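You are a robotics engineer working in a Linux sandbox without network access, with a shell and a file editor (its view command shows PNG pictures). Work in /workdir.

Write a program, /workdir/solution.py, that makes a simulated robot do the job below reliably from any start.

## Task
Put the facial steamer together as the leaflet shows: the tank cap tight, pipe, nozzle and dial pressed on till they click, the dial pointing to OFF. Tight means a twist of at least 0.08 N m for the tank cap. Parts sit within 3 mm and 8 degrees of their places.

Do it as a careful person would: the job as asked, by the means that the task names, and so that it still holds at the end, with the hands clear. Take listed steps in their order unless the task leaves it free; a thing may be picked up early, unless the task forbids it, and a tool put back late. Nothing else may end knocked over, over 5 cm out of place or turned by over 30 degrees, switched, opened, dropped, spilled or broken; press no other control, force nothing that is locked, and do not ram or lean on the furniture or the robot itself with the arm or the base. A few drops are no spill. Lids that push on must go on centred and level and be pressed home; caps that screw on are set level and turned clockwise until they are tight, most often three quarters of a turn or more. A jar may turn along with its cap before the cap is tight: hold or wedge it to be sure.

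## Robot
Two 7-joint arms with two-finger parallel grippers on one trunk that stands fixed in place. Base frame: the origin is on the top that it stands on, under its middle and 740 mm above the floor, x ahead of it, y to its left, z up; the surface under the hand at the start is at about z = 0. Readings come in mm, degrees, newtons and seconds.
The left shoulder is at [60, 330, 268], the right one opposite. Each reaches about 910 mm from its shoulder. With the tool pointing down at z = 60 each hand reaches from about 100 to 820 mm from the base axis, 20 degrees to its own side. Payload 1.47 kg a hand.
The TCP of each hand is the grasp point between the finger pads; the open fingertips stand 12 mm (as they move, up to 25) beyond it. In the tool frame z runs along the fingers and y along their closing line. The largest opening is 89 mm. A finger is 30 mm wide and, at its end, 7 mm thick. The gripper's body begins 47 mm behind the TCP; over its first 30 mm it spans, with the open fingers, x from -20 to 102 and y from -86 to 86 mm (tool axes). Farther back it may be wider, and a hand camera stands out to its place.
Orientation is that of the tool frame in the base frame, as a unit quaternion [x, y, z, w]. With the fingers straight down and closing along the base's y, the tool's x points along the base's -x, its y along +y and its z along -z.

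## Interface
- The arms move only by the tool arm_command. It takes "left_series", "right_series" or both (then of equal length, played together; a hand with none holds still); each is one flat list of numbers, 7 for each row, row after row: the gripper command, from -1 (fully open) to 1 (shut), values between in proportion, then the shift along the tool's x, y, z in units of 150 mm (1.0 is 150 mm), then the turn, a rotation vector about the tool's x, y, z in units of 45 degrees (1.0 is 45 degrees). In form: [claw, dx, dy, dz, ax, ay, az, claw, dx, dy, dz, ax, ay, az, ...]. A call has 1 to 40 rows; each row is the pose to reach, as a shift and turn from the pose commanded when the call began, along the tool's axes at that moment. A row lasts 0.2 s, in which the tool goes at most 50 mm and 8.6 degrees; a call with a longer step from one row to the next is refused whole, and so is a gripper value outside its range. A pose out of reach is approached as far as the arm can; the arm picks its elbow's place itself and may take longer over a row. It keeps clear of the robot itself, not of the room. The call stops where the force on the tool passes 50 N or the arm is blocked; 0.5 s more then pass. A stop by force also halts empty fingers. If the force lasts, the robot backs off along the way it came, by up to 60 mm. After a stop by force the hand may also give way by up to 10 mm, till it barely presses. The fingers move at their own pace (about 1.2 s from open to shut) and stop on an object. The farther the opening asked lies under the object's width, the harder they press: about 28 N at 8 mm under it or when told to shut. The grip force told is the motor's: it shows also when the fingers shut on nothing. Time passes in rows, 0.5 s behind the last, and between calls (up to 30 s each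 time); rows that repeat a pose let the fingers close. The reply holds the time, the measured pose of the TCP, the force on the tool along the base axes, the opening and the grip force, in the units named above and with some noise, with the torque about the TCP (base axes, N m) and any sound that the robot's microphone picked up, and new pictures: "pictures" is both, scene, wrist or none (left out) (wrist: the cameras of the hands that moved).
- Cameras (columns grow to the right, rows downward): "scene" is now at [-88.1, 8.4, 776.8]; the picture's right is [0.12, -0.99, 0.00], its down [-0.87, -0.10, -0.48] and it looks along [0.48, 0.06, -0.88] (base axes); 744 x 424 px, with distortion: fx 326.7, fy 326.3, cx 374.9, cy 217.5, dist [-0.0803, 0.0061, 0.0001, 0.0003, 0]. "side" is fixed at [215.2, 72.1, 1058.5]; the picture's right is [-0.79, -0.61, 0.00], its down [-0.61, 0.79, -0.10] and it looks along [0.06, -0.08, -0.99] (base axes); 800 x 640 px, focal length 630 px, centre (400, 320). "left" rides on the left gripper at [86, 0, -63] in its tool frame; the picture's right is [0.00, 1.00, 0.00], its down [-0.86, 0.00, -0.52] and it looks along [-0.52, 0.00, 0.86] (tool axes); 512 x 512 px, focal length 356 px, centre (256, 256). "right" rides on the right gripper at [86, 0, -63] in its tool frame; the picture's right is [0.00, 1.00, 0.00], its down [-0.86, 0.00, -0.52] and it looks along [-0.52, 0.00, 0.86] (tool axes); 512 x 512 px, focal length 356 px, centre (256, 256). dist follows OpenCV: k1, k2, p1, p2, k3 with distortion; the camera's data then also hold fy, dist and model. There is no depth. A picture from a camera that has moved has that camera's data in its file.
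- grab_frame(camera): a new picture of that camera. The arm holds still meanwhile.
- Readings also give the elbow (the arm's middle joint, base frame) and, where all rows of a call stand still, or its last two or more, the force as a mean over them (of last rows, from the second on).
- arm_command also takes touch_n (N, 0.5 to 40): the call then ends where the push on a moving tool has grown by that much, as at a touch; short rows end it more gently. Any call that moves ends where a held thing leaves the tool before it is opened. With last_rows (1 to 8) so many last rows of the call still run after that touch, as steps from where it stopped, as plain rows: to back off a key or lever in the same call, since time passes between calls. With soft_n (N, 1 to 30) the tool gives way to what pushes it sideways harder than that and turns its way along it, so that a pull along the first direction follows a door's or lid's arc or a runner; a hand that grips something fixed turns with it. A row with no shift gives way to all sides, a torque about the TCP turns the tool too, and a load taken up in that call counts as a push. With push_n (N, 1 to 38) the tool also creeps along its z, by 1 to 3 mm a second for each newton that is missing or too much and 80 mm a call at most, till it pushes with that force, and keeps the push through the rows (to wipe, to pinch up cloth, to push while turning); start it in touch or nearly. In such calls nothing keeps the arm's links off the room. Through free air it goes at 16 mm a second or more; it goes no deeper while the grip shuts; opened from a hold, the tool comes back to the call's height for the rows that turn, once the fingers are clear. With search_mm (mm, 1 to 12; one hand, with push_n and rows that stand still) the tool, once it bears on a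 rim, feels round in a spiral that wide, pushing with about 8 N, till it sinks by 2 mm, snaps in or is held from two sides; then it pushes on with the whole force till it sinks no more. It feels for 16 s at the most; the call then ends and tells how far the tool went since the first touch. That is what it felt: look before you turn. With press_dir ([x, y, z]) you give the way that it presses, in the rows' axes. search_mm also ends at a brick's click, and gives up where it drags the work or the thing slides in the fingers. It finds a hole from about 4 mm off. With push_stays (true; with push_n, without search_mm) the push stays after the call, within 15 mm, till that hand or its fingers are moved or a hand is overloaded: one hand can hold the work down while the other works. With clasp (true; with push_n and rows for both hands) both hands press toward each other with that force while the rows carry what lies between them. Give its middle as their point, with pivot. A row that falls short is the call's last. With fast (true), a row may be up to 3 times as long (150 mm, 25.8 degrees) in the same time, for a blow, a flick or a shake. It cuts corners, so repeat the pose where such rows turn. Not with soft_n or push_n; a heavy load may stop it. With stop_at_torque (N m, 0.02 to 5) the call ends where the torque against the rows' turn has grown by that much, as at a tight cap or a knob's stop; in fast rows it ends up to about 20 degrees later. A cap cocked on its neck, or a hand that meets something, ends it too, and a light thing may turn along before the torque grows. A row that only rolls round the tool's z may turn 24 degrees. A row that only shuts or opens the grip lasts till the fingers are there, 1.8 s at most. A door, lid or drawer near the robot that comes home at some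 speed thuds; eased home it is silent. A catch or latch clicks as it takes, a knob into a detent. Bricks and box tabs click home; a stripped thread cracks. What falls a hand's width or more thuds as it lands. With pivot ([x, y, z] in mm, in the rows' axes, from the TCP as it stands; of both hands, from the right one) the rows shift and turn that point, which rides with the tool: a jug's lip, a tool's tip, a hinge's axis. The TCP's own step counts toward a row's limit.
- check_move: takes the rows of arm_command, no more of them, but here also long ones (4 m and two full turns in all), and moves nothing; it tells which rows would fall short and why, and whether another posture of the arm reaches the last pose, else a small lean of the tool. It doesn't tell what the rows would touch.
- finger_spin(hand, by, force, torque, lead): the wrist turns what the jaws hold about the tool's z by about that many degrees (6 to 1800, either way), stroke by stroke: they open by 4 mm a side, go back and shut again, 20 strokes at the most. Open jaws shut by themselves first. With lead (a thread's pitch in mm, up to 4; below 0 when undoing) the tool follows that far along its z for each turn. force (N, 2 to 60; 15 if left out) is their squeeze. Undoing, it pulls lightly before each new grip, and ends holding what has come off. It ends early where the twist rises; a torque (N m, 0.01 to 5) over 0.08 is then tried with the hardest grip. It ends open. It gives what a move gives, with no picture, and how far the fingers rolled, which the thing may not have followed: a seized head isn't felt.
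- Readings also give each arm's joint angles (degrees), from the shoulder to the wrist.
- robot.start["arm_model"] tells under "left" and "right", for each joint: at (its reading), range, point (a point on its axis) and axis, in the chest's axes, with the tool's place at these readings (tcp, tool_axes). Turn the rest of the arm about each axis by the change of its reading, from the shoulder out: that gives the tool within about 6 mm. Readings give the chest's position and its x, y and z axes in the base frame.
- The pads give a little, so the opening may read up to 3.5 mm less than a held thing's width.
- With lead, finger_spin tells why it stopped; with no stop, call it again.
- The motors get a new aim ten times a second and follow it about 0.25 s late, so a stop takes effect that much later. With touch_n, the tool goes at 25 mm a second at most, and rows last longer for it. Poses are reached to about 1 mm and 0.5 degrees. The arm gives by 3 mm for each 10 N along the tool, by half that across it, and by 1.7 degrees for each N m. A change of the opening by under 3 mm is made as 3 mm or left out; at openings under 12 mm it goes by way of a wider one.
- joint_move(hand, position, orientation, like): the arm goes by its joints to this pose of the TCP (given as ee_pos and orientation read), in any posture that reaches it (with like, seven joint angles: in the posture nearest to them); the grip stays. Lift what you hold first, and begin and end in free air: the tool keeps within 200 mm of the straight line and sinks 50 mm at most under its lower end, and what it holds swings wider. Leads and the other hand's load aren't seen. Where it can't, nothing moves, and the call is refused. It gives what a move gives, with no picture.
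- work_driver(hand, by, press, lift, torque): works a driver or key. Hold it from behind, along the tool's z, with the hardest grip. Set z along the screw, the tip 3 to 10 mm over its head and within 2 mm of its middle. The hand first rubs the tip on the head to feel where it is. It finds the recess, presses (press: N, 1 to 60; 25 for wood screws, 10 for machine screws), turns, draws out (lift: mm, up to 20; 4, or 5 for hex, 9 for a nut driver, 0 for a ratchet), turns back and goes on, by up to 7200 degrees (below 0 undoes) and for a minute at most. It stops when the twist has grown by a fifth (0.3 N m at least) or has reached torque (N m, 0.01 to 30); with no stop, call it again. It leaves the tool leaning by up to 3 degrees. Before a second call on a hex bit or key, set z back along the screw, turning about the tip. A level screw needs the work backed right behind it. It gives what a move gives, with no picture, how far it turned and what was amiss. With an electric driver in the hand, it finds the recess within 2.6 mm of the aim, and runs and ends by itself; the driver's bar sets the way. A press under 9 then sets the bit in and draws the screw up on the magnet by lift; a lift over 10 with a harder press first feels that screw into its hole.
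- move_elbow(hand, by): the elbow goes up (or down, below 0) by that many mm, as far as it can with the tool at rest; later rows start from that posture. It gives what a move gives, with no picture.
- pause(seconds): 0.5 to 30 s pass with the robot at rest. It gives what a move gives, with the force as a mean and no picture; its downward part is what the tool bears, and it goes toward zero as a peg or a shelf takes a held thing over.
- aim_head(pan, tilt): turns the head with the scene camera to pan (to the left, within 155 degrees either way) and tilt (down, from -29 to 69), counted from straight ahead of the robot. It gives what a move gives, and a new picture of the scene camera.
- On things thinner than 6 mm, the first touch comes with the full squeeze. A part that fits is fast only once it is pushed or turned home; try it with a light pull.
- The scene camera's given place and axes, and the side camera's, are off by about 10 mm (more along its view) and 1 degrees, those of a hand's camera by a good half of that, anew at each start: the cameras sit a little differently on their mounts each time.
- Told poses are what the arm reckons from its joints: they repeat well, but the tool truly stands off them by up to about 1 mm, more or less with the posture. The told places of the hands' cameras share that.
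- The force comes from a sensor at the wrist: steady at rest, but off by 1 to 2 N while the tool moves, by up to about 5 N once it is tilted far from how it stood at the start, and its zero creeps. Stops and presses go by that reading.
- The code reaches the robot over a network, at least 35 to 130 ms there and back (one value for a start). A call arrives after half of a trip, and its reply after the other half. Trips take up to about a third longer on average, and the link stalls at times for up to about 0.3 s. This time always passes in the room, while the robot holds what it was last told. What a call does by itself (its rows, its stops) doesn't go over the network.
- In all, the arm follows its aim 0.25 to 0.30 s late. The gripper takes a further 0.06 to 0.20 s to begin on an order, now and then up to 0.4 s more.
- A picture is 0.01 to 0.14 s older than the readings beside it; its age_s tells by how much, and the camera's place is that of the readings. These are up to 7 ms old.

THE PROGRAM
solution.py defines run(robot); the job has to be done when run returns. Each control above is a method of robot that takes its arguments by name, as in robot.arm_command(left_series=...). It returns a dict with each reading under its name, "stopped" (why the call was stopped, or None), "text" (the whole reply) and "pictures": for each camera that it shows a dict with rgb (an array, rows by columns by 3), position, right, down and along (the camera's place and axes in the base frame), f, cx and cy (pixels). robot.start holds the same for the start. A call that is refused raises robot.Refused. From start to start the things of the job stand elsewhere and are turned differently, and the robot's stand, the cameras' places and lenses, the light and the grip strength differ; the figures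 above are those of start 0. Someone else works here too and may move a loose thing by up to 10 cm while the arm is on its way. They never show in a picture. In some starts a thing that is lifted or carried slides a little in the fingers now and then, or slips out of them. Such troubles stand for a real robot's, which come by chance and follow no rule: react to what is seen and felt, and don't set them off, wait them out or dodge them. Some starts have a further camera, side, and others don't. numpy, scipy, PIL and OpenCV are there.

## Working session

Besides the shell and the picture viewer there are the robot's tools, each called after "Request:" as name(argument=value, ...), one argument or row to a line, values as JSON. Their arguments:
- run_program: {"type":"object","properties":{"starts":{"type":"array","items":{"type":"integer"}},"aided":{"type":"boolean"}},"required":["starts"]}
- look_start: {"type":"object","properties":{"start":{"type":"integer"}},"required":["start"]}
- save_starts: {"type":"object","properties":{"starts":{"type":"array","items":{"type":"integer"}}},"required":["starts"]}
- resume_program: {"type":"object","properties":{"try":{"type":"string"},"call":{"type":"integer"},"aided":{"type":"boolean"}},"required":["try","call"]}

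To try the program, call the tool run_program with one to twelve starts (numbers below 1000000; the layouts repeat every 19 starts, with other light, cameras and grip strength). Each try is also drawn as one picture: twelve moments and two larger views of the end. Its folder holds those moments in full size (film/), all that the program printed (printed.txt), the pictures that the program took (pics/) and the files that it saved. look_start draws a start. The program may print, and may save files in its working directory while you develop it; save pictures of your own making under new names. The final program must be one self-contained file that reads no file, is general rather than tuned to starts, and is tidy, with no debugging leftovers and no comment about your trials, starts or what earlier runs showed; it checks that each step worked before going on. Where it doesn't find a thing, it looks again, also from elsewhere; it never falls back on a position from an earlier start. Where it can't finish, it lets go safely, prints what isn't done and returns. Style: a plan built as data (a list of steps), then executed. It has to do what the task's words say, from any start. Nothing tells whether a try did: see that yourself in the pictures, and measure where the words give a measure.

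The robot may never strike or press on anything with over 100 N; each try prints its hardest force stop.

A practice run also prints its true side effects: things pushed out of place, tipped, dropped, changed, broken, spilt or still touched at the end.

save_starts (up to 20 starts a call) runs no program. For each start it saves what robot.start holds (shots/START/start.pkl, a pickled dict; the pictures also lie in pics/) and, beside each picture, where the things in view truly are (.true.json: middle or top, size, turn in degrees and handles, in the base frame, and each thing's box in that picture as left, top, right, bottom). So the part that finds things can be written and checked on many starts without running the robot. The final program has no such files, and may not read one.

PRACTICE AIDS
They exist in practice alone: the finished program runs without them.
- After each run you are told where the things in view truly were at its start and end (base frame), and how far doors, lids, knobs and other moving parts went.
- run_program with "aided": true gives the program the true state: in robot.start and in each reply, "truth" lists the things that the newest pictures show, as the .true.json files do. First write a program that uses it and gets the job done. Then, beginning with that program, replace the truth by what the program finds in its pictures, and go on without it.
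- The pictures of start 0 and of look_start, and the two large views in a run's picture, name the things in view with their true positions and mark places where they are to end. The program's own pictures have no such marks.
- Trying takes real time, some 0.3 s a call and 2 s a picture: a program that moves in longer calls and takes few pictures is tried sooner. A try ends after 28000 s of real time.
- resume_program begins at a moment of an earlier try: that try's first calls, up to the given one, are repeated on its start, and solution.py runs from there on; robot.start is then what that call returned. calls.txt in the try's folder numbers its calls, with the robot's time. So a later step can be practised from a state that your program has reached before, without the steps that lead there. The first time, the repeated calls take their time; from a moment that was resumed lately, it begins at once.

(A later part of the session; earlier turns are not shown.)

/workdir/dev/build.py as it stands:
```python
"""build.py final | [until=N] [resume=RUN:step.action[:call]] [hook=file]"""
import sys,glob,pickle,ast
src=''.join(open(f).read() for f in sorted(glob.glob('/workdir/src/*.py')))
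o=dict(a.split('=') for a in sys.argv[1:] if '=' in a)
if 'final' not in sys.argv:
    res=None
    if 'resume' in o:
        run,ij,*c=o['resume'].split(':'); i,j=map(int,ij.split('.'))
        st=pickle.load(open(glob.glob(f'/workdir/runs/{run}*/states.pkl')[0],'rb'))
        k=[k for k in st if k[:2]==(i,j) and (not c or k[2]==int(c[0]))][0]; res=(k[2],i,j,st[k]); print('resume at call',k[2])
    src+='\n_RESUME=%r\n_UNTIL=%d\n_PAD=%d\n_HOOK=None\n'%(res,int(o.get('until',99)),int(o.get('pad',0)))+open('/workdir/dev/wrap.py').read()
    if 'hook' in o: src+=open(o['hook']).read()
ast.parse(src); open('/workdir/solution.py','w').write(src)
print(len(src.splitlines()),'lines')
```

```bash
cd /workdir && cat src/g_take.py
```

```text
# ----------------------------------------------------------------------------
# Making room at the body
# ----------------------------------------------------------------------------

EASE = 16.5                 # the most that a grip on the dial should cost at its seat
SLIDE, SWIVEL = 42.0, 24.0  # so little that the body is still in its place
SHIFTS = {0: 0.0, SLIDE: 1.0, 2 * SLIDE: 12.0}  # each with its cost; the long one is a last resort
RIM_WIDTH = 63.0


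def awkwardness(bench, body):
    """What the best grip on the dial would cost at its seat, were the body at this pose with all else on it."""
    trial, home = copy(bench), body @ SEATS[DIAL].pose()
    trial.body, trial.loose, trial.mounted = body, {}, {part: seat.pose() for part, seat in SEATS.items()}
    options = ranked([(cost, (cost, grip)) for cost, grip in seat_grips(trial, DIAL)], 6)
    return next((cost for cost, grip in options if trial.can_reach(home @ grip)), math.inf)


def roomier(bench):
    """A free pose of the body at which the dial is easier to set on; None if none is needed or there is none."""
    options = [(awkwardness(bench, bench.body), None)]
    if options[0][0] <= EASE:
        return None
    stood, relief = on_table(bench.body) if bench.stood is None else bench.stood, Relief(bench.scene(BODY))
    for (shift, effort), swivel in product(SHIFTS.items(), (0, -SWIVEL, SWIVEL)):
        for angle in range(-90, 91, 30) if shift else [0]:
            goal = shifted(stood @ spun(swivel), shift * heading(angle))
            if relief.room(apply(raised(goal, 2), BODY.skin)) > 4:
                options.append((effort + abs(swivel) / SWIVEL + awkwardness(bench, goal), goal))
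    return min(options, key=lambda option: option[0])[1]


def drag_body(bench, goal):
    """Draws the body toward a pose by the rim of its well; it may lag, as the rim turns a little between the pads."""
    hand = bench.hand
    before, after = (Approach(bench, hand_skin(RIM_WIDTH + FINGER_ROOM), without=gone) for gone in ([], [BODY]))
    grips = [pose(WELL) @ straddling(DECK + 4, yaw, 0, RIM_WIDTH) for yaw in range(0, 360, 15)]
    tool = before.cheapest([(after.cost(goal @ grip), bench.body @ grip) for grip in grips])
    if tool is None:
        return
    grip, hand.opening = inverse(bench.body) @ tool, RIM_WIDTH + FINGER_ROOM
    bench.fly(tool)
    if not see_body(bench, hand.look()):
        raise Trouble("the body has been moved")
    hand.lower(on_table(bench.body) @ grip)
    bench.stood = on_table(bench.body) if bench.stood is None else bench.stood
    hand.set_opening(RIM_WIDTH - SQUEEZE)
    if abs(hand.width - RIM_WIDTH) < 4:
        hand.play(hand.route(hand.aim, goal @ grip), touch_n=15)
    bench.body = on_table(hand.tool @ inverse(grip))
    hand.let_go()
    hand.move(raised(hand.tool, 90))
    see_body(bench, hand.look())


def make_room(bench, _):
    """Slides the body a little if the robot stands so near that the dial could hardly be set on."""
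    next(bench.hands_for(bench.loose.get(DIAL, bench.body)[:3, 3], bench.body[:3, 3]), None)
    goal = roomier(bench)
    for _ in range(4):
        if goal is not None and not alike(bench.body, goal, 6, 4):
            drag_body(bench, goal)


# ----------------------------------------------------------------------------
# Picking a part up and putting it down
# ----------------------------------------------------------------------------

PINCH_LEANS = (0, -15, 15, -30, 30, -37, 37, -45, 45, 53, 60)
SPOTS = [(x, y, 0) for x in range(-130, 71, 40) for y in range(-360, 361, 40)]  # to put a part on; from the body
NEAREST = 125.0  # no part is put down nearer to the robot


def seat_approach(bench, part):
    seat = SEATS[part]
    return Approach(bench, hand_skin(part.width + RELEASE), seat.wrist, (part, *seat.onto))


def seated(bench, part, grip):
    """The tool's poses with which a part in this grip is home, each behind its cost."""
    home = bench.body @ SEATS[part].pose()
    if SEATS[part].aimed:
        return [(abs(spin), home @ spun(spin) @ grip) for spin in (0, -2, 2)]
    return [(0, home @ spun(spin) @ grip) for spin in part.yaws]


def seat_grips(bench, part):
    """The grips with which the hand at work has room to set a part on its seat, each behind its cost."""
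    seat, setting, options = SEATS[part], seat_approach(bench, part), []
    home = bench.body @ seat.pose()
    for lean in seat.leans:
        grips = [gripping(part, yaw, lean) for yaw in part.yaws]
        costs = [max(setting.cost(home @ spun(spin) @ grip) for spin in ((-4, 4) if seat.aimed else (0,)))
                 for grip in grips]
        options += zip(costs if seat.aimed else [min(costs)] * len(grips), grips)
    return [(cost, grip) for cost, grip in options if cost < math.inf and fits(part, grip)]


def come_over(bench, part, grip, opening):
    """Brings the open hand close over a loose part; tells whether all round it stands where it was thought to."""
    hand = bench.hand
    hand.opening = opening
    bench.fly(bench.loose[part] @ grip)
    if track_round(bench, hand.look(), part):
        goal = bench.loose[part] @ grip
        hand.lower(raised(goal, part.top(bench.loose[part]) + 18 - lowest_fingertip(goal, opening)))
        if track_round(bench, hand.look(), part):
            return True
    view = part in bench.loose and bench.overlook(bench.loose[part][:3, 3], 200)
    if view:
        track_round(bench, view, part)
    return False


def pick(bench, part, grip, girth, rest, room):
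    """Grips a loose part, unless things round it have moved; tells whether it did."""
    if not come_over(bench, part, grip, girth + room):
        return False
    hand, where = bench.hand, bench.loose.pop(part)
    hand.lower(where @ grip)
    hand.set_opening(girth - SQUEEZE)
    if abs(hand.width - girth) > 3:
        hand.let_go()
        raise Trouble(f"the fingers did not close on the {part.name}")
    held = inverse(hand.tool) @ where
    held[1, 3] -= apply(held, part.middle)[1]   # the jaws have centred it
    hand.load, hand.clicked = Load(part, held, hand.width, rest), False
    if not bench.in_seat(part, where) and hand.feel(-15, force=10, shift=5):
        hand.let_go()
        raise Trouble(f"the {part.name} sticks fast")
    return True


def see_held(hand, view):
    """Looks how the load has slid or swung between the pads; tells whether its axis has kept its bearing."""
    part, where = hand.load.part, hand.carried()
    slid = [raised(where, -slide) for slide in np.arange(0, part.height - part.grip, 0.75)]
    support = [Match(view, part.model, guess, reach=2.0).support() for guess in slid]
    if max(support) > max(0.4, max(support[:3]) + 0.12):
        where = slid[np.argmax(support)]

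    def fit(guess):
        return refine([view], part.model, guess, [], (2, 0.5, 2, 0, 4, 0), 5, spun(yaw_of(hand.tool)))

    found = fit(where)
    if found.support < SURE:
        pads = hand.tool @ pose((0, 0, fingertip(hand.width) - 6))
        guesses = [pads @ tipped(swing) @ inverse(pads) @ guess for guess in slid[::3] for swing in range(-60, 61, 10)]
        guesses = ranked([(-Match(view, part.model, guess, reach=6).clearness(), guess) for guess in guesses], 5)
        found = best(map(fit, guesses), found.support + 0.15, 0) or found
    swung = found.support > SURE and angle_between(where, found.pose) > 7
    drop = where[2, 3] - found.pose[2, 3]
    where = found.pose if swung else raised(where, -drop * (drop > 5))
    marked = read_mark(view, where) if part is DIAL else None
    hand.load.pose = inverse(hand.tool) @ (where if marked is None else marked)
    return not swung


def pinches(part, where, goal):
    """Grips across a part as it rests, each with its cost and the rest in which it puts the part down at goal tilt."""
    tilt, up, options = tilt_of(where), where[2, :3], []
    for sign, lean, height, clearance in product((1, -1), PINCH_LEANS, np.linspace(*part.flank, 5), (2, 12)):
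        before, after = part.resting(sign * tilt), part.resting(sign * goal)
        grip = pose(UP * height) @ tipped(180 + lean - sign * tilt) @ pose((0, 0, 8 - fingertip(part.width)))
        grip = off_floor(off_floor(grip, part.width, before, clearance), part.width, after, 2)
        if (min(PINCH_LEANS) <= lean + sign * (goal - tilt) <= max(PINCH_LEANS)
                and apply(after @ grip, hand_skin(part.width + FINGER_ROOM))[:, 2].min() > 1):
            for yaw in [bearing(-sign * up)] if lies(where) else range(0, 360, 30):
                pinch = spun(yaw) @ grip
                length = purchase(part, pinch)
                if length >= 4 and fits(part, pinch):
                    options.append((30 / length + abs(height / part.height - 0.5), pinch, after @ spun(-yaw)))
    return options


def raising(part, where):
    """The pinches that turn a fallen part a quarter turn nearer to upright."""
    return [] if stands(where) else pinches(part, where, 0 if lies(where) else 90)


def end_pinches(part, where):
    """Grips on the ends of a short part that lies, in the same form."""
    rest = part.resting(tilt_of(where), 180 - bearing(where[2, :3]))
    return [(0, inverse(rest) @ straddling(2, yaw, lean, part.height), rest)
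            for yaw, lean in product((90, 270), (0, -20, 20, -40, 40)) if lies(where) and part.height < 40]


def next_grips(bench, part, rest):
    """The grips in which a part that is left in this rest would have to be taken; none if any will do."""
    if not stands(rest):
        return ranked([(cost, grip) for cost, grip, _ in raising(part, rest)], 16)
    needed = ranked(seat_grips(bench, part), 12) if SEATS[part].aimed else []
    return [grip for grip in needed if bench.can_reach(bench.body @ SEATS[part].pose() @ grip)]


def landing(bench, part, grip, girth, rest):
    """The tool's pose with which a part in this grip rests free, handy for what is next; None if none is in reach."""
    here = bench.loose.get(part, bench.hand.tool)[:3, 3] * LEVEL
    obstacles = skin_of(bench.scene(part), 12.0)
    obstacles = obstacles[obstacles[:, 2] > TRAY_FLOOR + 3]
    lifted = apply(inverse(rest @ grip) @ raised(rest, 3), part.skin)
    putting = Approach(bench, np.vstack([hand_skin(girth + RELEASE), lifted]), without=[part])
    taking = Approach(bench, hand_skin(part.width + FINGER_ROOM), without=[part])
    spots, places = bench.body[:3, 3] * LEVEL + SPOTS, []
    for spot in bench.grounded(np.vstack([here, spots[spots[:, 0] > NEAREST]])):
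        clearance = (np.linalg.norm((obstacles - spot) * LEVEL, axis=1) - 0.3 * obstacles[:, 2]).min()
        for yaw in range(0, 360, 30) if clearance > part.radius else ():
            where = upright(*spot, yaw) @ rest
            cost = 400 / (clearance + 10) + span(spot, here) / 80 + putting.cost(where @ grip)
            places.append((cost, (cost, where)))
    for later in (next_grips(bench, part, rest), [grip]):
        options = [(cost + taking.cost(where @ other), (where, other))
                   for cost, where in ranked(places, 200) for other in later]
        for where, other in ranked(options, 30):
            if putting.in_reach(where @ grip) and taking.in_reach(where @ other):
                return where @ grip
    return None


def put_down(bench):
    """Sets the load down on a free spot, by touch, and looks how it rests there."""
    hand, load = bench.hand, bench.hand.load
    see_held(hand, hand.look())
    goal = landing(bench, load.part, inverse(load.pose), load.width, load.rest)
    if goal is None:
        raise Trouble(f"there is no room to put the {load.part.name} down")
    bench.fly(goal)
    hand.lower(raised(goal, 40))
    hand.feel(44, force=2.5)
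    hand.let_go()
    hand.move(hand.tool @ pose((0, 0, -20)))
    bench.loose[load.part] = goal @ load.pose
    if not study(bench, load.part, [goal @ load.pose]):
        del bench.loose[load.part]


def rearrange(bench, part):
    """Puts a loose part down anew: a quarter turn nearer to upright if that can be done, or else at a handier place."""
    where = bench.loose[part]
    ways = [(part.width, raising(part, where)), (part.width, pinches(part, where, tilt_of(where))),
            (part.height, end_pinches(part, where))]
    for room, (girth, grips) in product((FINGER_ROOM, TIGHT_ROOM), ways):
        for _ in bench.hands_for(where[:3, 3]) if grips else ():
            taking = Approach(bench, hand_skin(girth + room), without=[part])
            options = [(own + taking.cost(where @ grip), (grip, rest)) for own, grip, rest in grips]
            reached = (option for option in ranked(options, 40) if taking.in_reach(where @ option[0]))
            for grip, rest in islice(reached, 4):
                if landing(bench, part, grip, girth, rest) is not None:
                    if pick(bench, part, grip, girth, rest, room):
                        put_down(bench)
                    return
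    if not study(bench, part, [where]):
        del bench.loose[part]
    raise Trouble(f"no hand can take the {part.name}")


def choose_grip(bench, part):
    """A grip with which a hand can both take a standing part and set it on its seat; None if there is none."""
    where, home = bench.loose[part], bench.body @ SEATS[part].pose()
    for _ in bench.hands_for(where[:3, 3], home[:3, 3], home[:3, 3]):
        taking = Approach(bench, hand_skin(part.width + FINGER_ROOM), without=[part])
        setting = seat_approach(bench, part)
        options = [(cost + taking.cost(where @ grip), grip) for cost, grip in seat_grips(bench, part)]
        for grip in ranked(options, 80):
            if setting.cheapest(seated(bench, part, grip)) is not None and taking.in_reach(where @ grip):
                return grip
    return None


def take(bench, part):
    """Takes a part in a grip with which it can be set on; finds it, stands it up or moves it first if need be."""
    for _ in range(8):
        if bench.hand.load:
            return
        if part not in bench.loose:
            hunt(bench, part)
        grip = choose_grip(bench, part) if stands(bench.loose[part]) else None
        if grip is None:
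            rearrange(bench, part)
        elif pick(bench, part, grip, part.width, ORIGIN, FINGER_ROOM):
            return
    raise Trouble(f"the {part.name} cannot be taken as it is needed")
```

```bash
cd /workdir && cp -r src src_v7 && python dev/build.py final && sed -n 1,60p solution.py && grep -n "open(\|pickle\|truth\|print(" solution.py; python -m pyflakes solution.py 2>&1 | head
```

```text
2136 lines
"""Puts the facial steamer together as its leaflet shows.

The hand cameras find each thing by comparing its edges with a model of it, and touch tells when a part is home.
PLAN, at the end, lists the steps.
"""

import math
from copy import copy
from dataclasses import dataclass
from functools import cache, cached_property
from itertools import compress, islice, product

import cv2
import numpy as np
from scipy.ndimage import map_coordinates
from scipy.optimize import least_squares
from scipy.spatial.transform import Rotation


# ----------------------------------------------------------------------------
# Poses: 4 x 4 matrices, in mm and degrees
# ----------------------------------------------------------------------------

ORIGIN = np.eye(4)
UP = np.array([0.0, 0.0, 1.0])
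LEVEL = np.array([1.0, 1.0, 0.0])


def pose(shift=(0, 0, 0), turn=(0, 0, 0)):
    """The pose with this shift and this rotation vector."""
    matrix = np.eye(4)
    matrix[:3, :3] = Rotation.from_rotvec(np.array(turn, float), degrees=True).as_matrix()
    matrix[:3, 3] = shift
    return matrix


def upright(x, y, z, yaw=0.0):
    return pose((x, y, z), (0, 0, yaw))


def spun(yaw):
    return pose(turn=(0, 0, yaw))


def tipped(angle):
    return pose(turn=(0, angle, 0))


def inverse(matrix):
    return np.linalg.inv(matrix)


def apply(matrix, points):
    return np.asarray(points, float) @ matrix[:3, :3].T + matrix[:3, 3]


def shifted(matrix, shift):
    """The pose moved along the base axes."""
    return pose(shift) @ matrix

2111:        print(f"Trying to {step.aim}: {trouble}.")
2134:            print("Not done: " + "; ".join(left.aim for left in PLAN[number:]) + ".")
2136:    print("The steamer is put together.")
python3.13: No module named pyflakes
```

Request:
run_program(
  starts=[100,101,102,103,104,105,106,107,108,109,110,111],
  aided=false,
)

```text
start 100: the program ran to its end; ended at 772 s after 421 calls; force stops 0; side effects: none; picture: runs/046_start100/film.png
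truly, at the start (base frame, mm): steamer body middle [246.0, 73.0, 32.0], turned -89.0 degrees; charcoal filter middle [295.0, 307.0, 19.0], turned -90.0 degrees; water tank middle [285.0, 372.0, 53.0], turned -90.0 degrees; aroma basket middle [220.0, -197.0, 18.0], turned -76.0 degrees; aroma wick middle [289.0, -185.0, 23.0], turned -76.0 degrees; tank cap middle [225.0, 242.0, 13.0], turned -90.0 degrees; steam pipe middle [322.0, -336.0, 54.0], turned -76.0 degrees; swivel nozzle middle [294.0, -259.0, 41.0], turned -56.0 degrees; dial knob middle [295.0, 247.0, 13.0], turned -150.0 degrees; steamer leaflet middle [532.0, -8.0, 133.0], turned -84.0 degrees; right steamer tray middle [270.0, -272.0, 7.0], turned -76.0 degrees; left steamer tray middle [255.0, 327.0, 7.0], turned -90.0 degrees
truly, at the end (base frame, mm): steamer body middle [246.0, 73.0, 32.0], turned -89.0 degrees; charcoal filter middle [268.0, 115.0, 60.0], turned -89.0 degrees; water tank middle [267.0, 115.0, 94.0], turned -68.0 degrees; aroma basket middle [270.0, 30.0, 141.0], turned -59.0 degrees; aroma wick middle [270.0, 30.0, 149.0], turned -59.0 degrees; tank cap middle [267.0, 115.0, 139.0], turned -23.0 degrees; steam pipe middle [269.0, 29.0, 95.0], turned -14.0 degrees; swivel nozzle middle [261.0, 29.0, 168.0], turned -89.0 degrees; dial knob middle [209.0, 72.0, 54.0], turned -89.0 degrees; right steamer tray middle [270.0, -272.0, 7.0], turned -76.0 degrees; left steamer tray middle [255.0, 327.0, 7.0], turned -90.0 degrees; olive stock carton middle [640.0, -380.0, 55.0], turned -92.0 degrees; honey stock carton middle [640.0, 425.0, 55.0], turned -91.0 degrees; steamer leaflet middle [532.0, -8.0, 133.0], turned -84.0 degrees; aloe stock carton middle [640.0, 665.0, 55.0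], turned -88.0 degrees
The steamer is put together.

start 101: the program ran to its end; ended at 745 s after 407 calls; force stops 1, the hardest at 72 N; side effects: none; picture: runs/046_start101/film.png
truly, at the start (base frame, mm): steamer body middle [323.0, 16.0, 32.0], turned -106.0 degrees; charcoal filter middle [345.0, 257.0, 19.0], turned -90.0 degrees; water tank middle [335.0, 322.0, 53.0], turned -90.0 degrees; aroma basket middle [277.0, -194.0, 18.0], turned -96.0 degrees; aroma wick middle [346.0, -206.0, 23.0], turned -96.0 degrees; tank cap middle [275.0, 192.0, 13.0], turned -90.0 degrees; steam pipe middle [326.0, -360.0, 54.0], turned -96.0 degrees; swivel nozzle middle [326.0, -277.0, 41.0], turned -76.0 degrees; dial knob middle [345.0, 197.0, 13.0], turned -150.0 degrees; steamer leaflet middle [598.0, -49.0, 133.0], turned -90.0 degrees; left steamer tray middle [305.0, 277.0, 7.0], turned -90.0 degrees; right steamer tray middle [299.0, -281.0, 7.0], turned -96.0 degrees; honey stock carton middle [690.0, 375.0, 55.0], turned -91.0 degrees; olive stock carton middle [690.0, -430.0, 55.0], turned -92.0 degrees
truly, at the end (base frame, mm): steamer body middle [323.0, 16.0, 32.0], turned -106.0 degrees; charcoal filter middle [356.0, 50.0, 60.0], turned -91.0 degrees; water tank middle [356.0, 49.0, 94.0], turned -94.0 degrees; aroma basket middle [332.0, -33.0, 141.0], turned -86.0 degrees; aroma wick middle [332.0, -33.0, 149.0], turned -82.0 degrees; tank cap middle [356.0, 49.0, 139.0], turned 131.0 degrees; steam pipe middle [332.0, -33.0, 95.0], turned -52.0 degrees; swivel nozzle middle [323.0, -30.0, 168.0], turned -106.0 degrees; dial knob middle [288.0, 26.0, 54.0], turned -107.0 degrees; right steamer tray middle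 [299.0, -281.0, 7.0], turned -96.0 degrees; left steamer tray middle [305.0, 277.0, 7.0], turned -90.0 degrees; olive stock carton middle [690.0, -430.0, 55.0], turned -92.0 degrees; honey stock carton middle [690.0, 375.0, 55.0], turned -91.0 degrees; aloe stock carton middle [690.0, 615.0, 55.0], turned -88.0 degrees
The steamer is put together.

start 102: the program ran to its end; ended at 751 s after 422 calls; force stops 0; side effects: none; picture: runs/046_start102/film.png
truly, at the start (base frame, mm): steamer body middle [259.0, 54.0, 32.0], turned -112.0 degrees; charcoal filter middle [295.0, 307.0, 19.0], turned -90.0 degrees; water tank middle [285.0, 372.0, 53.0], turned -90.0 degrees; aroma basket middle [219.0, -195.0, 18.0], turned -94.0 degrees; aroma wick middle [288.0, -205.0, 23.0], turned -94.0 degrees; tank cap middle [225.0, 242.0, 13.0], turned -90.0 degrees; steam pipe middle [272.0, -360.0, 54.0], turned -94.0 degrees; swivel nozzle middle [270.0, -277.0, 41.0], turned -74.0 degrees; dial knob middle [295.0, 247.0, 13.0], turned -150.0 degrees; steamer leaflet middle [545.0, -30.0, 133.0], turned -84.0 degrees; left steamer tray middle [255.0, 327.0, 7.0], turned -90.0 degrees; honey stock carton middle [640.0, 425.0, 55.0], turned -91.0 degrees; right steamer tray middle [243.0, -282.0, 7.0], turned -94.0 degrees
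truly, at the end (base frame, mm): steamer body middle [259.0, 54.0, 32.0], turned -112.0 degrees; charcoal filter middle [295.0, 85.0, 60.0], turned -97.0 degrees; water tank middle [295.0, 84.0, 94.0], turned -102.0 degrees; aroma basket middle [264.0, 5.0, 141.0], turned -85.0 degrees; aroma wick middle [264.0, 5.0, 149.0], turned -71.0 degrees; tank cap middle [295.0, 84.0, 139.0], turned 136.0 degrees; steam pipe middle [263.0, 5.0, 95.0], turned -25.0 degrees; swivel nozzle middle [255.0, 8.0, 168.0], turned -112.0 degrees; dial knob middle [225.0, 68.0, 54.0], turned -111.0 degrees; right steamer tray middle [243.0, -282.0, 7.0], turned -94.0 degrees; left steamer tray middle [255.0, 327.0, 7.0], turned -90.0 degrees; olive stock carton middle [640.0, -380.0, 55.0], turned -92.0 degrees; honey stock carton middle [640.0, 425.0, 55.0], turned -91.0 degrees; steamer leaflet middle [545.0, -30.0, 133.0], turned -84.0 degrees; aloe stock carton middle [640.0, 665.0, 55.0], turned -88.0 degrees
The steamer is put together.

start 103: the program ran to its end; ended at 782 s after 445 calls; force stops 0; side effects: none; picture: runs/046_start103/film.png
truly, at the start (base frame, mm): steamer body middle [260.0, 65.0, 32.0], turned -100.0 degrees; charcoal filter middle [300.0, 308.0, 19.0], turned -90.0 degrees; water tank middle [290.0, 373.0, 53.0], turned -90.0 degrees; aroma basket middle [221.0, -182.0, 18.0], turned -79.0 degrees; aroma wick middle [291.0, -173.0, 23.0], turned -79.0 degrees; tank cap middle [230.0, 243.0, 13.0], turned -90.0 degrees; steam pipe middle [316.0, -326.0, 54.0], turned -79.0 degrees; swivel nozzle middle [292.0, -248.0, 41.0], turned -59.0 degrees; dial knob middle [300.0, 248.0, 13.0], turned -150.0 degrees; steamer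 leaflet middle [547.0, 69.0, 133.0], turned -85.0 degrees; left steamer tray middle [260.0, 328.0, 7.0], turned -90.0 degrees; right steamer tray middle [267.0, -260.0, 7.0], turned -79.0 degrees
truly, at the end (base frame, mm): steamer body middle [260.0, 65.0, 32.0], turned -100.0 degrees; charcoal filter middle [290.0, 103.0, 60.0], turned -97.0 degrees; water tank middle [289.0, 102.0, 94.0], turned -80.0 degrees; aroma basket middle [274.0, 18.0, 141.0], turned -70.0 degrees; aroma wick middle [275.0, 19.0, 149.0], turned -59.0 degrees; tank cap middle [289.0, 102.0, 139.0], turned 145.0 degrees; steam pipe middle [274.0, 18.0, 95.0], turned -14.0 degrees; swivel nozzle middle [265.0, 20.0, 168.0], turned -100.0 degrees; dial knob middle [224.0, 72.0, 54.0], turned -102.0 degrees; right steamer tray middle [267.0, -260.0, 7.0], turned -79.0 degrees; left steamer tray middle [260.0, 328.0, 7.0], turned -90.0 degrees; olive stock carton middle [640.0, -380.0, 55.0], turned -92.0 degrees; honey stock carton middle [640.0, 425.0, 55.0], turned -91.0 degrees; aloe stock carton middle [640.0, 665.0, 55.0], turned -88.0 degrees
The steamer is put together.

start 104: the program ran to its end; ended at 776 s after 471 calls; force stops 0; side effects: none; picture: runs/046_start104/film.png
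truly, at the start (base frame, mm): steamer body middle [207.0, -193.0, 32.0], turned -73.0 degrees; charcoal filter middle [245.0, 57.0, 19.0], turned -90.0 degrees; water tank middle [235.0, 122.0, 53.0], turned -90.0 degrees; aroma basket middle [178.0, -437.0, 18.0], turned -93.0 degrees; aroma wick middle [248.0, -446.0, 23.0], turned -93.0 degrees; tank cap middle [175.0, -8.0, 13.0], turned -90.0 degrees; steam pipe middle [235.0, -600.0, 54.0], turned -93.0 degrees; swivel nozzle middle [231.0, -518.0, 41.0], turned -73.0 degrees; dial knob middle [245.0, -3.0, 13.0], turned -150.0 degrees; steamer leaflet middle [481.0, -267.0, 133.0], turned -100.0 degrees; honey stock carton middle [590.0, 175.0, 55.0], turned -91.0 degrees; right steamer tray middle [204.0, -524.0, 7.0], turned -93.0 degrees; left steamer tray middle [205.0, 77.0, 7.0], turned -90.0 degrees
truly, at the end (base frame, mm): steamer body middle [241.0, -174.0, 32.0], turned -96.0 degrees; charcoal filter middle [268.0, -134.0, 60.0], turned 174.0 degrees; water tank middle [267.0, -135.0, 94.0], turned -80.0 degrees; aroma basket middle [259.0, -220.0, 141.0], turned -23.0 degrees; aroma wick middle [259.0, -220.0, 149.0], turned 6.0 degrees; tank cap middle [267.0, -135.0, 139.0], turned 57.0 degrees; steam pipe middle [259.0, -220.0, 95.0], turned -53.0 degrees; swivel nozzle middle [250.0, -219.0, 168.0], turned -96.0 degrees; dial knob middle [205.0, -170.0, 54.0], turned -96.0 degrees; right steamer tray middle [204.0, -524.0, 7.0], turned -93.0 degrees; aloe stock carton middle [590.0, 415.0, 55.0], turned -88.0 degrees; honey stock carton middle [590.0, 175.0, 55.0], turned -91.0 degrees; olive stock carton middle [590.0, -630.0, 55.0], turned -92.0 degrees; steamer leaflet middle [481.0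, -267.0, 133.0], turned -100.0 degrees; left steamer tray middle [205.0, 77.0, 7.0], turned -90.0 degrees
The steamer is put together.

start 105: the program ran to its end; ended at 800 s after 476 calls; force stops 0; side effects: none; picture: runs/046_start105/film.png
truly, at the start (base frame, mm): steamer body middle [214.0, -240.0, 32.0], turned -90.0 degrees; charcoal filter middle [245.0, 7.0, 19.0], turned -90.0 degrees; water tank middle [235.0, 72.0, 53.0], turned -90.0 degrees; aroma basket middle [174.0, -459.0, 18.0], turned -85.0 degrees; aroma wick middle [244.0, -458.0, 23.0], turned -85.0 degrees; tank cap middle [175.0, -58.0, 13.0], turned -90.0 degrees; steam pipe middle [252.0, -613.0, 54.0], turned -85.0 degrees; swivel nozzle middle [237.0, -532.0, 41.0], turned -65.0 degrees; dial knob middle [245.0, -53.0, 13.0], turned -150.0 degrees; left steamer tray middle [205.0, 27.0, 7.0], turned -90.0 degrees; steamer leaflet middle [490.0, -323.0, 133.0], turned -99.0 degrees; honey stock carton middle [590.0, 125.0, 55.0], turned -91.0 degrees; right steamer tray middle [211.0, -541.0, 7.0], turned -85.0 degrees
truly, at the end (base frame, mm): steamer body middle [235.0, -207.0, 32.0], turned -113.0 degrees; charcoal filter middle [271.0, -176.0, 60.0], turned 172.0 degrees; water tank middle [271.0, -176.0, 94.0], turned -46.0 degrees; aroma basket middle [239.0, -256.0, 141.0], turned -18.0 degrees; aroma wick middle [239.0, -256.0, 149.0], turned -18.0 degrees; tank cap middle [271.0, -176.0, 139.0], turned 59.0 degrees; steam pipe middle [238.0, -256.0, 95.0], turned -3.0 degrees; swivel nozzle middle [230.0, -252.0, 168.0], turned -112.0 degrees; dial knob middle [201.0, -192.0, 54.0], turned -113.0 degrees; right steamer tray middle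 [211.0, -541.0, 7.0], turned -85.0 degrees; aloe stock carton middle [590.0, 365.0, 55.0], turned -88.0 degrees; honey stock carton middle [590.0, 125.0, 55.0], turned -91.0 degrees; steamer leaflet middle [490.0, -323.0, 133.0], turned -99.0 degrees; olive stock carton middle [590.0, -680.0, 55.0], turned -92.0 degrees
The steamer is put together.

start 106: the program ran to its end; ended at 806 s after 470 calls; force stops 0; side effects: none; picture: runs/046_start106/film.png
truly, at the start (base frame, mm): steamer body middle [205.0, -244.0, 32.0], turned -78.0 degrees; charcoal filter middle [245.0, 7.0, 19.0], turned -90.0 degrees; water tank middle [235.0, 72.0, 53.0], turned -90.0 degrees; aroma basket middle [163.0, -437.0, 18.0], turned -89.0 degrees; aroma wick middle [233.0, -441.0, 23.0], turned -89.0 degrees; tank cap middle [175.0, -58.0, 13.0], turned -90.0 degrees; steam pipe middle [231.0, -596.0, 54.0], turned -89.0 degrees; swivel nozzle middle [221.0, -514.0, 41.0], turned -69.0 degrees; dial knob middle [245.0, -53.0, 13.0], turned -150.0 degrees; honey stock carton middle [590.0, 125.0, 55.0], turned -91.0 degrees; steamer leaflet middle [470.0, -279.0, 133.0], turned -101.0 degrees; left steamer tray middle [205.0, 27.0, 7.0], turned -90.0 degrees; right steamer tray middle [195.0, -522.0, 7.0], turned -89.0 degrees
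truly, at the end (base frame, mm): steamer body middle [226.0, -211.0, 32.0], turned -98.0 degrees; charcoal filter middle [254.0, -172.0, 60.0], turned 172.0 degrees; water tank middle [253.0, -172.0, 94.0], turned -11.0 degrees; aroma basket middle [242.0, -257.0, 141.0], turned -22.0 degrees; aroma wick middle [243.0, -257.0, 149.0], turned -7.0 degrees; tank cap middle [253.0, -172.0, 139.0], turned 80.0 degrees; steam pipe middle [242.0, -257.0, 95.0], turned -7.0 degrees; swivel nozzle middle [233.0, -256.0, 168.0], turned -98.0 degrees; dial knob middle [190.0, -206.0, 54.0], turned -99.0 degrees; right steamer tray middle [195.0, -522.0, 7.0], turned -89.0 degrees; aloe stock carton middle [590.0, 365.0, 55.0], turned -88.0 degrees; honey stock carton middle [590.0, 125.0, 55.0], turned -91.0 degrees; olive stock carton middle [590.0, -680.0, 55.0], turned -92.0 degrees
The steamer is put together.

start 107: the program ran to its end; ended at 849 s after 480 calls; force stops 0; side effects: none; picture: runs/046_start107/film.png
truly, at the start (base frame, mm): steamer body middle [193.0, -178.0, 32.0], turned -83.0 degrees; charcoal filter middle [245.0, 57.0, 19.0], turned -90.0 degrees; water tank middle [235.0, 122.0, 53.0], turned -90.0 degrees; aroma basket middle [173.0, -409.0, 18.0], turned -90.0 degrees; aroma wick middle [243.0, -414.0, 23.0], turned -90.0 degrees; tank cap middle [175.0, -8.0, 13.0], turned -90.0 degrees; steam pipe middle [237.0, -569.0, 54.0], turned -90.0 degrees; swivel nozzle middle [230.0, -487.0, 41.0], turned -70.0 degrees; dial knob middle [245.0, -3.0, 13.0], turned -150.0 degrees; steamer leaflet middle [481.0, -194.0, 133.0], turned -96.0 degrees; left steamer tray middle [205.0, 77.0, 7.0], turned -90.0 degrees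; honey stock carton middle [590.0, 175.0, 55.0], turned -91.0 degrees; right steamer tray middle [203.0, -494.0, 7.0], turned -90.0 degrees
truly, at the end (base frame, mm): steamer body middle [196.0, -179.0, 32.0], turned -104.0 degrees; charcoal filter middle [228.0, -144.0, 60.0], turned -179.0 degrees; water tank middle [227.0, -144.0, 94.0], turned -23.0 degrees; aroma basket middle [207.0, -228.0, 141.0], turned -31.0 degrees; aroma wick middle [207.0, -228.0, 149.0], turned -1.0 degrees; tank cap middle [227.0, -144.0, 139.0], turned 82.0 degrees; steam pipe middle [207.0, -227.0, 95.0], turned -1.0 degrees; swivel nozzle middle [198.0, -226.0, 168.0], turned -102.0 degrees; dial knob middle [160.0, -171.0, 54.0], turned -101.0 degrees; right steamer tray middle [203.0, -494.0, 7.0], turned -90.0 degrees; aloe stock carton middle [590.0, 415.0, 55.0], turned -88.0 degrees; honey stock carton middle [590.0, 175.0, 55.0], turned -91.0 degrees; olive stock carton middle [590.0, -630.0, 55.0], turned -92.0 degrees; left steamer tray middle [205.0, 77.0, 7.0], turned -90.0 degrees
Trying to click the nozzle onto the pipe: the nozzle is 7 degrees off.
The steamer is put together.

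start 108: the program ran to its end; ended at 746 s after 448 calls; force stops 0; side effects: none; picture: runs/046_start108/film.png
truly, at the start (base frame, mm): steamer body middle [193.0, -203.0, 32.0], turned -88.0 degrees; charcoal filter middle [248.0, 57.0, 19.0], turned -91.0 degrees; water tank middle [238.0, 122.0, 53.0], turned -91.0 degrees; aroma basket middle [165.0, -441.0, 18.0], turned -81.0 degrees; aroma wick middle [235.0, -435.0, 23.0], turned -81.0 degrees; tank cap middle [177.0, -7.0, 13.0], turned -91.0 degrees; steam pipe middle [254.0, -589.0, 54.0], turned -81.0 degrees; swivel nozzle middle [233.0, -510.0, 41.0], turned -61.0 degrees; dial knob middle [247.0, -3.0, 13.0], turned -151.0 degrees; steamer leaflet middle [508.0, -239.0, 133.0], turned -86.0 degrees; left steamer tray middle [208.0, 77.0, 7.0], turned -91.0 degrees; honey stock carton middle [590.0, 175.0, 55.0], turned -91.0 degrees; right steamer tray middle [208.0, -521.0, 7.0], turned -81.0 degrees
truly, at the end (base frame, mm): steamer body middle [237.0, -204.0, 32.0], turned -110.0 degrees; charcoal filter middle [272.0, -172.0, 60.0], turned 175.0 degrees; water tank middle [272.0, -172.0, 94.0], turned -45.0 degrees; aroma basket middle [243.0, -253.0, 141.0], turned -11.0 degrees; aroma wick middle [243.0, -254.0, 149.0], turned -27.0 degrees; tank cap middle [272.0, -172.0, 139.0], turned 58.0 degrees; steam pipe middle [242.0, -253.0, 95.0], turned 4.0 degrees; swivel nozzle middle [234.0, -250.0, 168.0], turned -110.0 degrees; dial knob middle [202.0, -192.0, 54.0], turned -111.0 degrees; right steamer tray middle [208.0, -521.0, 7.0], turned -81.0 degrees; aloe stock carton middle [590.0, 415.0, 55.0], turned -88.0 degrees; honey stock carton middle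 [590.0, 175.0, 55.0], turned -91.0 degrees; left steamer tray middle [208.0, 77.0, 7.0], turned -91.0 degrees; olive stock carton middle [590.0, -630.0, 55.0], turned -92.0 degrees
The steamer is put together.

start 109: the program ran to its end; ended at 743 s after 415 calls; force stops 0; side effects: none; picture: runs/046_start109/film.png
truly, at the start (base frame, mm): steamer body middle [308.0, 23.0, 32.0], turned -78.0 degrees; charcoal filter middle [345.0, 257.0, 19.0], turned -90.0 degrees; water tank middle [335.0, 322.0, 53.0], turned -90.0 degrees; aroma basket middle [273.0, -208.0, 18.0], turned -80.0 degrees; aroma wick middle [343.0, -200.0, 23.0], turned -80.0 degrees; tank cap middle [275.0, 192.0, 13.0], turned -90.0 degrees; steam pipe middle [366.0, -354.0, 54.0], turned -80.0 degrees; swivel nozzle middle [343.0, -274.0, 41.0], turned -60.0 degrees; dial knob middle [345.0, 197.0, 13.0], turned -150.0 degrees; steamer leaflet middle [564.0, -81.0, 133.0], turned -91.0 degrees; left steamer tray middle [305.0, 277.0, 7.0], turned -90.0 degrees; right steamer tray middle [318.0, -286.0, 7.0], turned -80.0 degrees
truly, at the end (base frame, mm): steamer body middle [308.0, 23.0, 32.0], turned -78.0 degrees; charcoal filter middle [322.0, 69.0, 60.0], turned -63.0 degrees; water tank middle [321.0, 68.0, 94.0], turned -106.0 degrees; aroma basket middle [339.0, -15.0, 141.0], turned -18.0 degrees; aroma wick middle [340.0, -15.0, 149.0], turned -98.0 degrees; tank cap middle [321.0, 68.0, 139.0], turned -61.0 degrees; steam pipe middle [339.0, -15.0, 95.0], turned -7.0 degrees; swivel nozzle middle [330.0, -18.0, 168.0], turned -77.0 degrees; dial knob middle [272.0, 16.0, 54.0], turned -79.0 degrees; right steamer tray middle [318.0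, -286.0, 7.0], turned -80.0 degrees; left steamer tray middle [305.0, 277.0, 7.0], turned -90.0 degrees; olive stock carton middle [690.0, -430.0, 55.0], turned -92.0 degrees; steamer leaflet middle [564.0, -81.0, 133.0], turned -91.0 degrees; honey stock carton middle [690.0, 375.0, 55.0], turned -91.0 degrees; aloe stock carton middle [690.0, 615.0, 55.0], turned -88.0 degrees
The steamer is put together.

start 110: the program ran to its end; ended at 752 s after 424 calls; force stops 0; side effects: none; picture: runs/046_start110/film.png
truly, at the start (base frame, mm): steamer body middle [238.0, 81.0, 32.0], turned -88.0 degrees; charcoal filter middle [295.0, 307.0, 19.0], turned -90.0 degrees; water tank middle [285.0, 372.0, 53.0], turned -90.0 degrees; aroma basket middle [221.0, -177.0, 18.0], turned -84.0 degrees; aroma wick middle [291.0, -175.0, 23.0], turned -84.0 degrees; tank cap middle [225.0, 242.0, 13.0], turned -90.0 degrees; steam pipe middle [302.0, -330.0, 54.0], turned -84.0 degrees; swivel nozzle middle [285.0, -249.0, 41.0], turned -64.0 degrees; dial knob middle [295.0, 247.0, 13.0], turned -150.0 degrees; steamer leaflet middle [558.0, 21.0, 133.0], turned -105.0 degrees; right steamer tray middle [259.0, -259.0, 7.0], turned -84.0 degrees; left steamer tray middle [255.0, 327.0, 7.0], turned -90.0 degrees; honey stock carton middle [640.0, 425.0, 55.0], turned -91.0 degrees; olive stock carton middle [640.0, -380.0, 55.0], turned -92.0 degrees
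truly, at the end (base frame, mm): steamer body middle [238.0, 81.0, 32.0], turned -88.0 degrees; charcoal filter middle [259.0, 124.0, 60.0], turned -88.0 degrees; water tank middle [259.0, 124.0, 94.0], turned -67.0 degrees; aroma basket middle [262.0, 38.0, 141.0], turned -67.0 degrees; aroma wick middle [262.0, 38.0, 149.0], turned -67.0 degrees; tank cap middle [259.0, 124.0, 139.0], turned -22.0 degrees; steam pipe middle [262.0, 38.0, 95.0], turned -22.0 degrees; swivel nozzle middle [252.0, 38.0, 169.0], turned -88.0 degrees; dial knob middle [201.0, 80.0, 54.0], turned -88.0 degrees; right steamer tray middle [259.0, -259.0, 7.0], turned -84.0 degrees; left steamer tray middle [255.0, 327.0, 7.0], turned -90.0 degrees; olive stock carton middle [640.0, -380.0, 55.0], turned -92.0 degrees; honey stock carton middle [640.0, 425.0, 55.0], turned -91.0 degrees; aloe stock carton middle [640.0, 665.0, 55.0], turned -88.0 degrees
The steamer is put together.

start 111: the program ran to its end; ended at 732 s after 415 calls; force stops 0; side effects: none; picture: runs/046_start111/film.png
truly, at the start (base frame, mm): steamer body middle [265.0, 82.0, 32.0], turned -92.0 degrees; charcoal filter middle [295.0, 307.0, 19.0], turned -90.0 degrees; water tank middle [285.0, 372.0, 53.0], turned -90.0 degrees; aroma basket middle [222.0, -188.0, 18.0], turned -82.0 degrees; aroma wick middle [292.0, -183.0, 23.0], turned -82.0 degrees; tank cap middle [225.0, 242.0, 13.0], turned -90.0 degrees; steam pipe middle [308.0, -338.0, 54.0], turned -82.0 degrees; swivel nozzle middle [289.0, -257.0, 41.0], turned -62.0 degrees; dial knob middle [295.0, 247.0, 13.0], turned -150.0 degrees; steamer leaflet middle [531.0, -4.0, 133.0], turned -77.0 degrees; left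 steamer tray middle [255.0, 327.0, 7.0], turned -90.0 degrees; right steamer tray middle [263.0, -268.0, 7.0], turned -82.0 degrees; honey stock carton middle [640.0, 425.0, 55.0], turned -91.0 degrees; olive stock carton middle [640.0, -380.0, 55.0], turned -92.0 degrees
truly, at the end (base frame, mm): steamer body middle [265.0, 82.0, 32.0], turned -92.0 degrees; charcoal filter middle [289.0, 122.0, 60.0], turned -62.0 degrees; water tank middle [289.0, 122.0, 94.0], turned -97.0 degrees; aroma basket middle [285.0, 37.0, 141.0], turned -70.0 degrees; aroma wick middle [285.0, 38.0, 149.0], turned -70.0 degrees; tank cap middle [289.0, 122.0, 139.0], turned 142.0 degrees; steam pipe middle [285.0, 37.0, 95.0], turned -24.0 degrees; swivel nozzle middle [276.0, 37.0, 168.0], turned -92.0 degrees; dial knob middle [228.0, 83.0, 54.0], turned -92.0 degrees; right steamer tray middle [263.0, -268.0, 7.0], turned -82.0 degrees; left steamer tray middle [255.0, 327.0, 7.0], turned -90.0 degrees; olive stock carton middle [640.0, -380.0, 55.0], turned -92.0 degrees; honey stock carton middle [640.0, 425.0, 55.0], turned -91.0 degrees; aloe stock carton middle [640.0, 665.0, 55.0], turned -88.0 degrees; steamer leaflet middle [531.0, -4.0, 133.0], turned -77.0 degrees
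The steamer is put together.
```

```bash
cd /workdir && ls runs/046_start101 && cat runs/046_start101/printed.txt | head -20; grep -n -i "force\|stop" runs/046_start101/calls.txt | cut -c1-220 | tail -30; tail -40 runs/046_start101/calls.txt | cut -c1-200
```

```text
calls.txt
film
film.png
pics
printed.txt
solution.py
The steamer is put together.
368 658.9 s check_move
369 660.9 s arm_command
370 665.6 s arm_command
371 670.2 s arm_command
372 671.0 s arm_command
373 671.9 s arm_command
374 679.5 s arm_command
375 680.3 s arm_command
376 683.1 s arm_command
377 685.1 s arm_command
378 687.2 s arm_command
379 688.2 s arm_command
380 690.8 s arm_command
381 692.8 s arm_command
382 694.8 s arm_command
383 696.9 s arm_command
384 697.9 s arm_command
385 698.3 s check_move
386 700.0 s arm_command
387 701.4 s arm_command
388 705.6 s arm_command
389 706.5 s arm_command
390 707.6 s arm_command
391 708.2 s check_move
392 709.6 s arm_command
393 711.3 s arm_command
394 712.5 s arm_command
395 719.6 s arm_command
396 721.9 s arm_command
397 724.7 s arm_command
398 725.7 s arm_command
399 726.7 s arm_command
400 727.1 s check_move
401 728.8 s arm_command
402 730.4 s arm_command
403 734.6 s arm_command
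404 735.5 s arm_command
405 737.4 s arm_command
406 742.0 s arm_command
407 744.7 s arm_command
```

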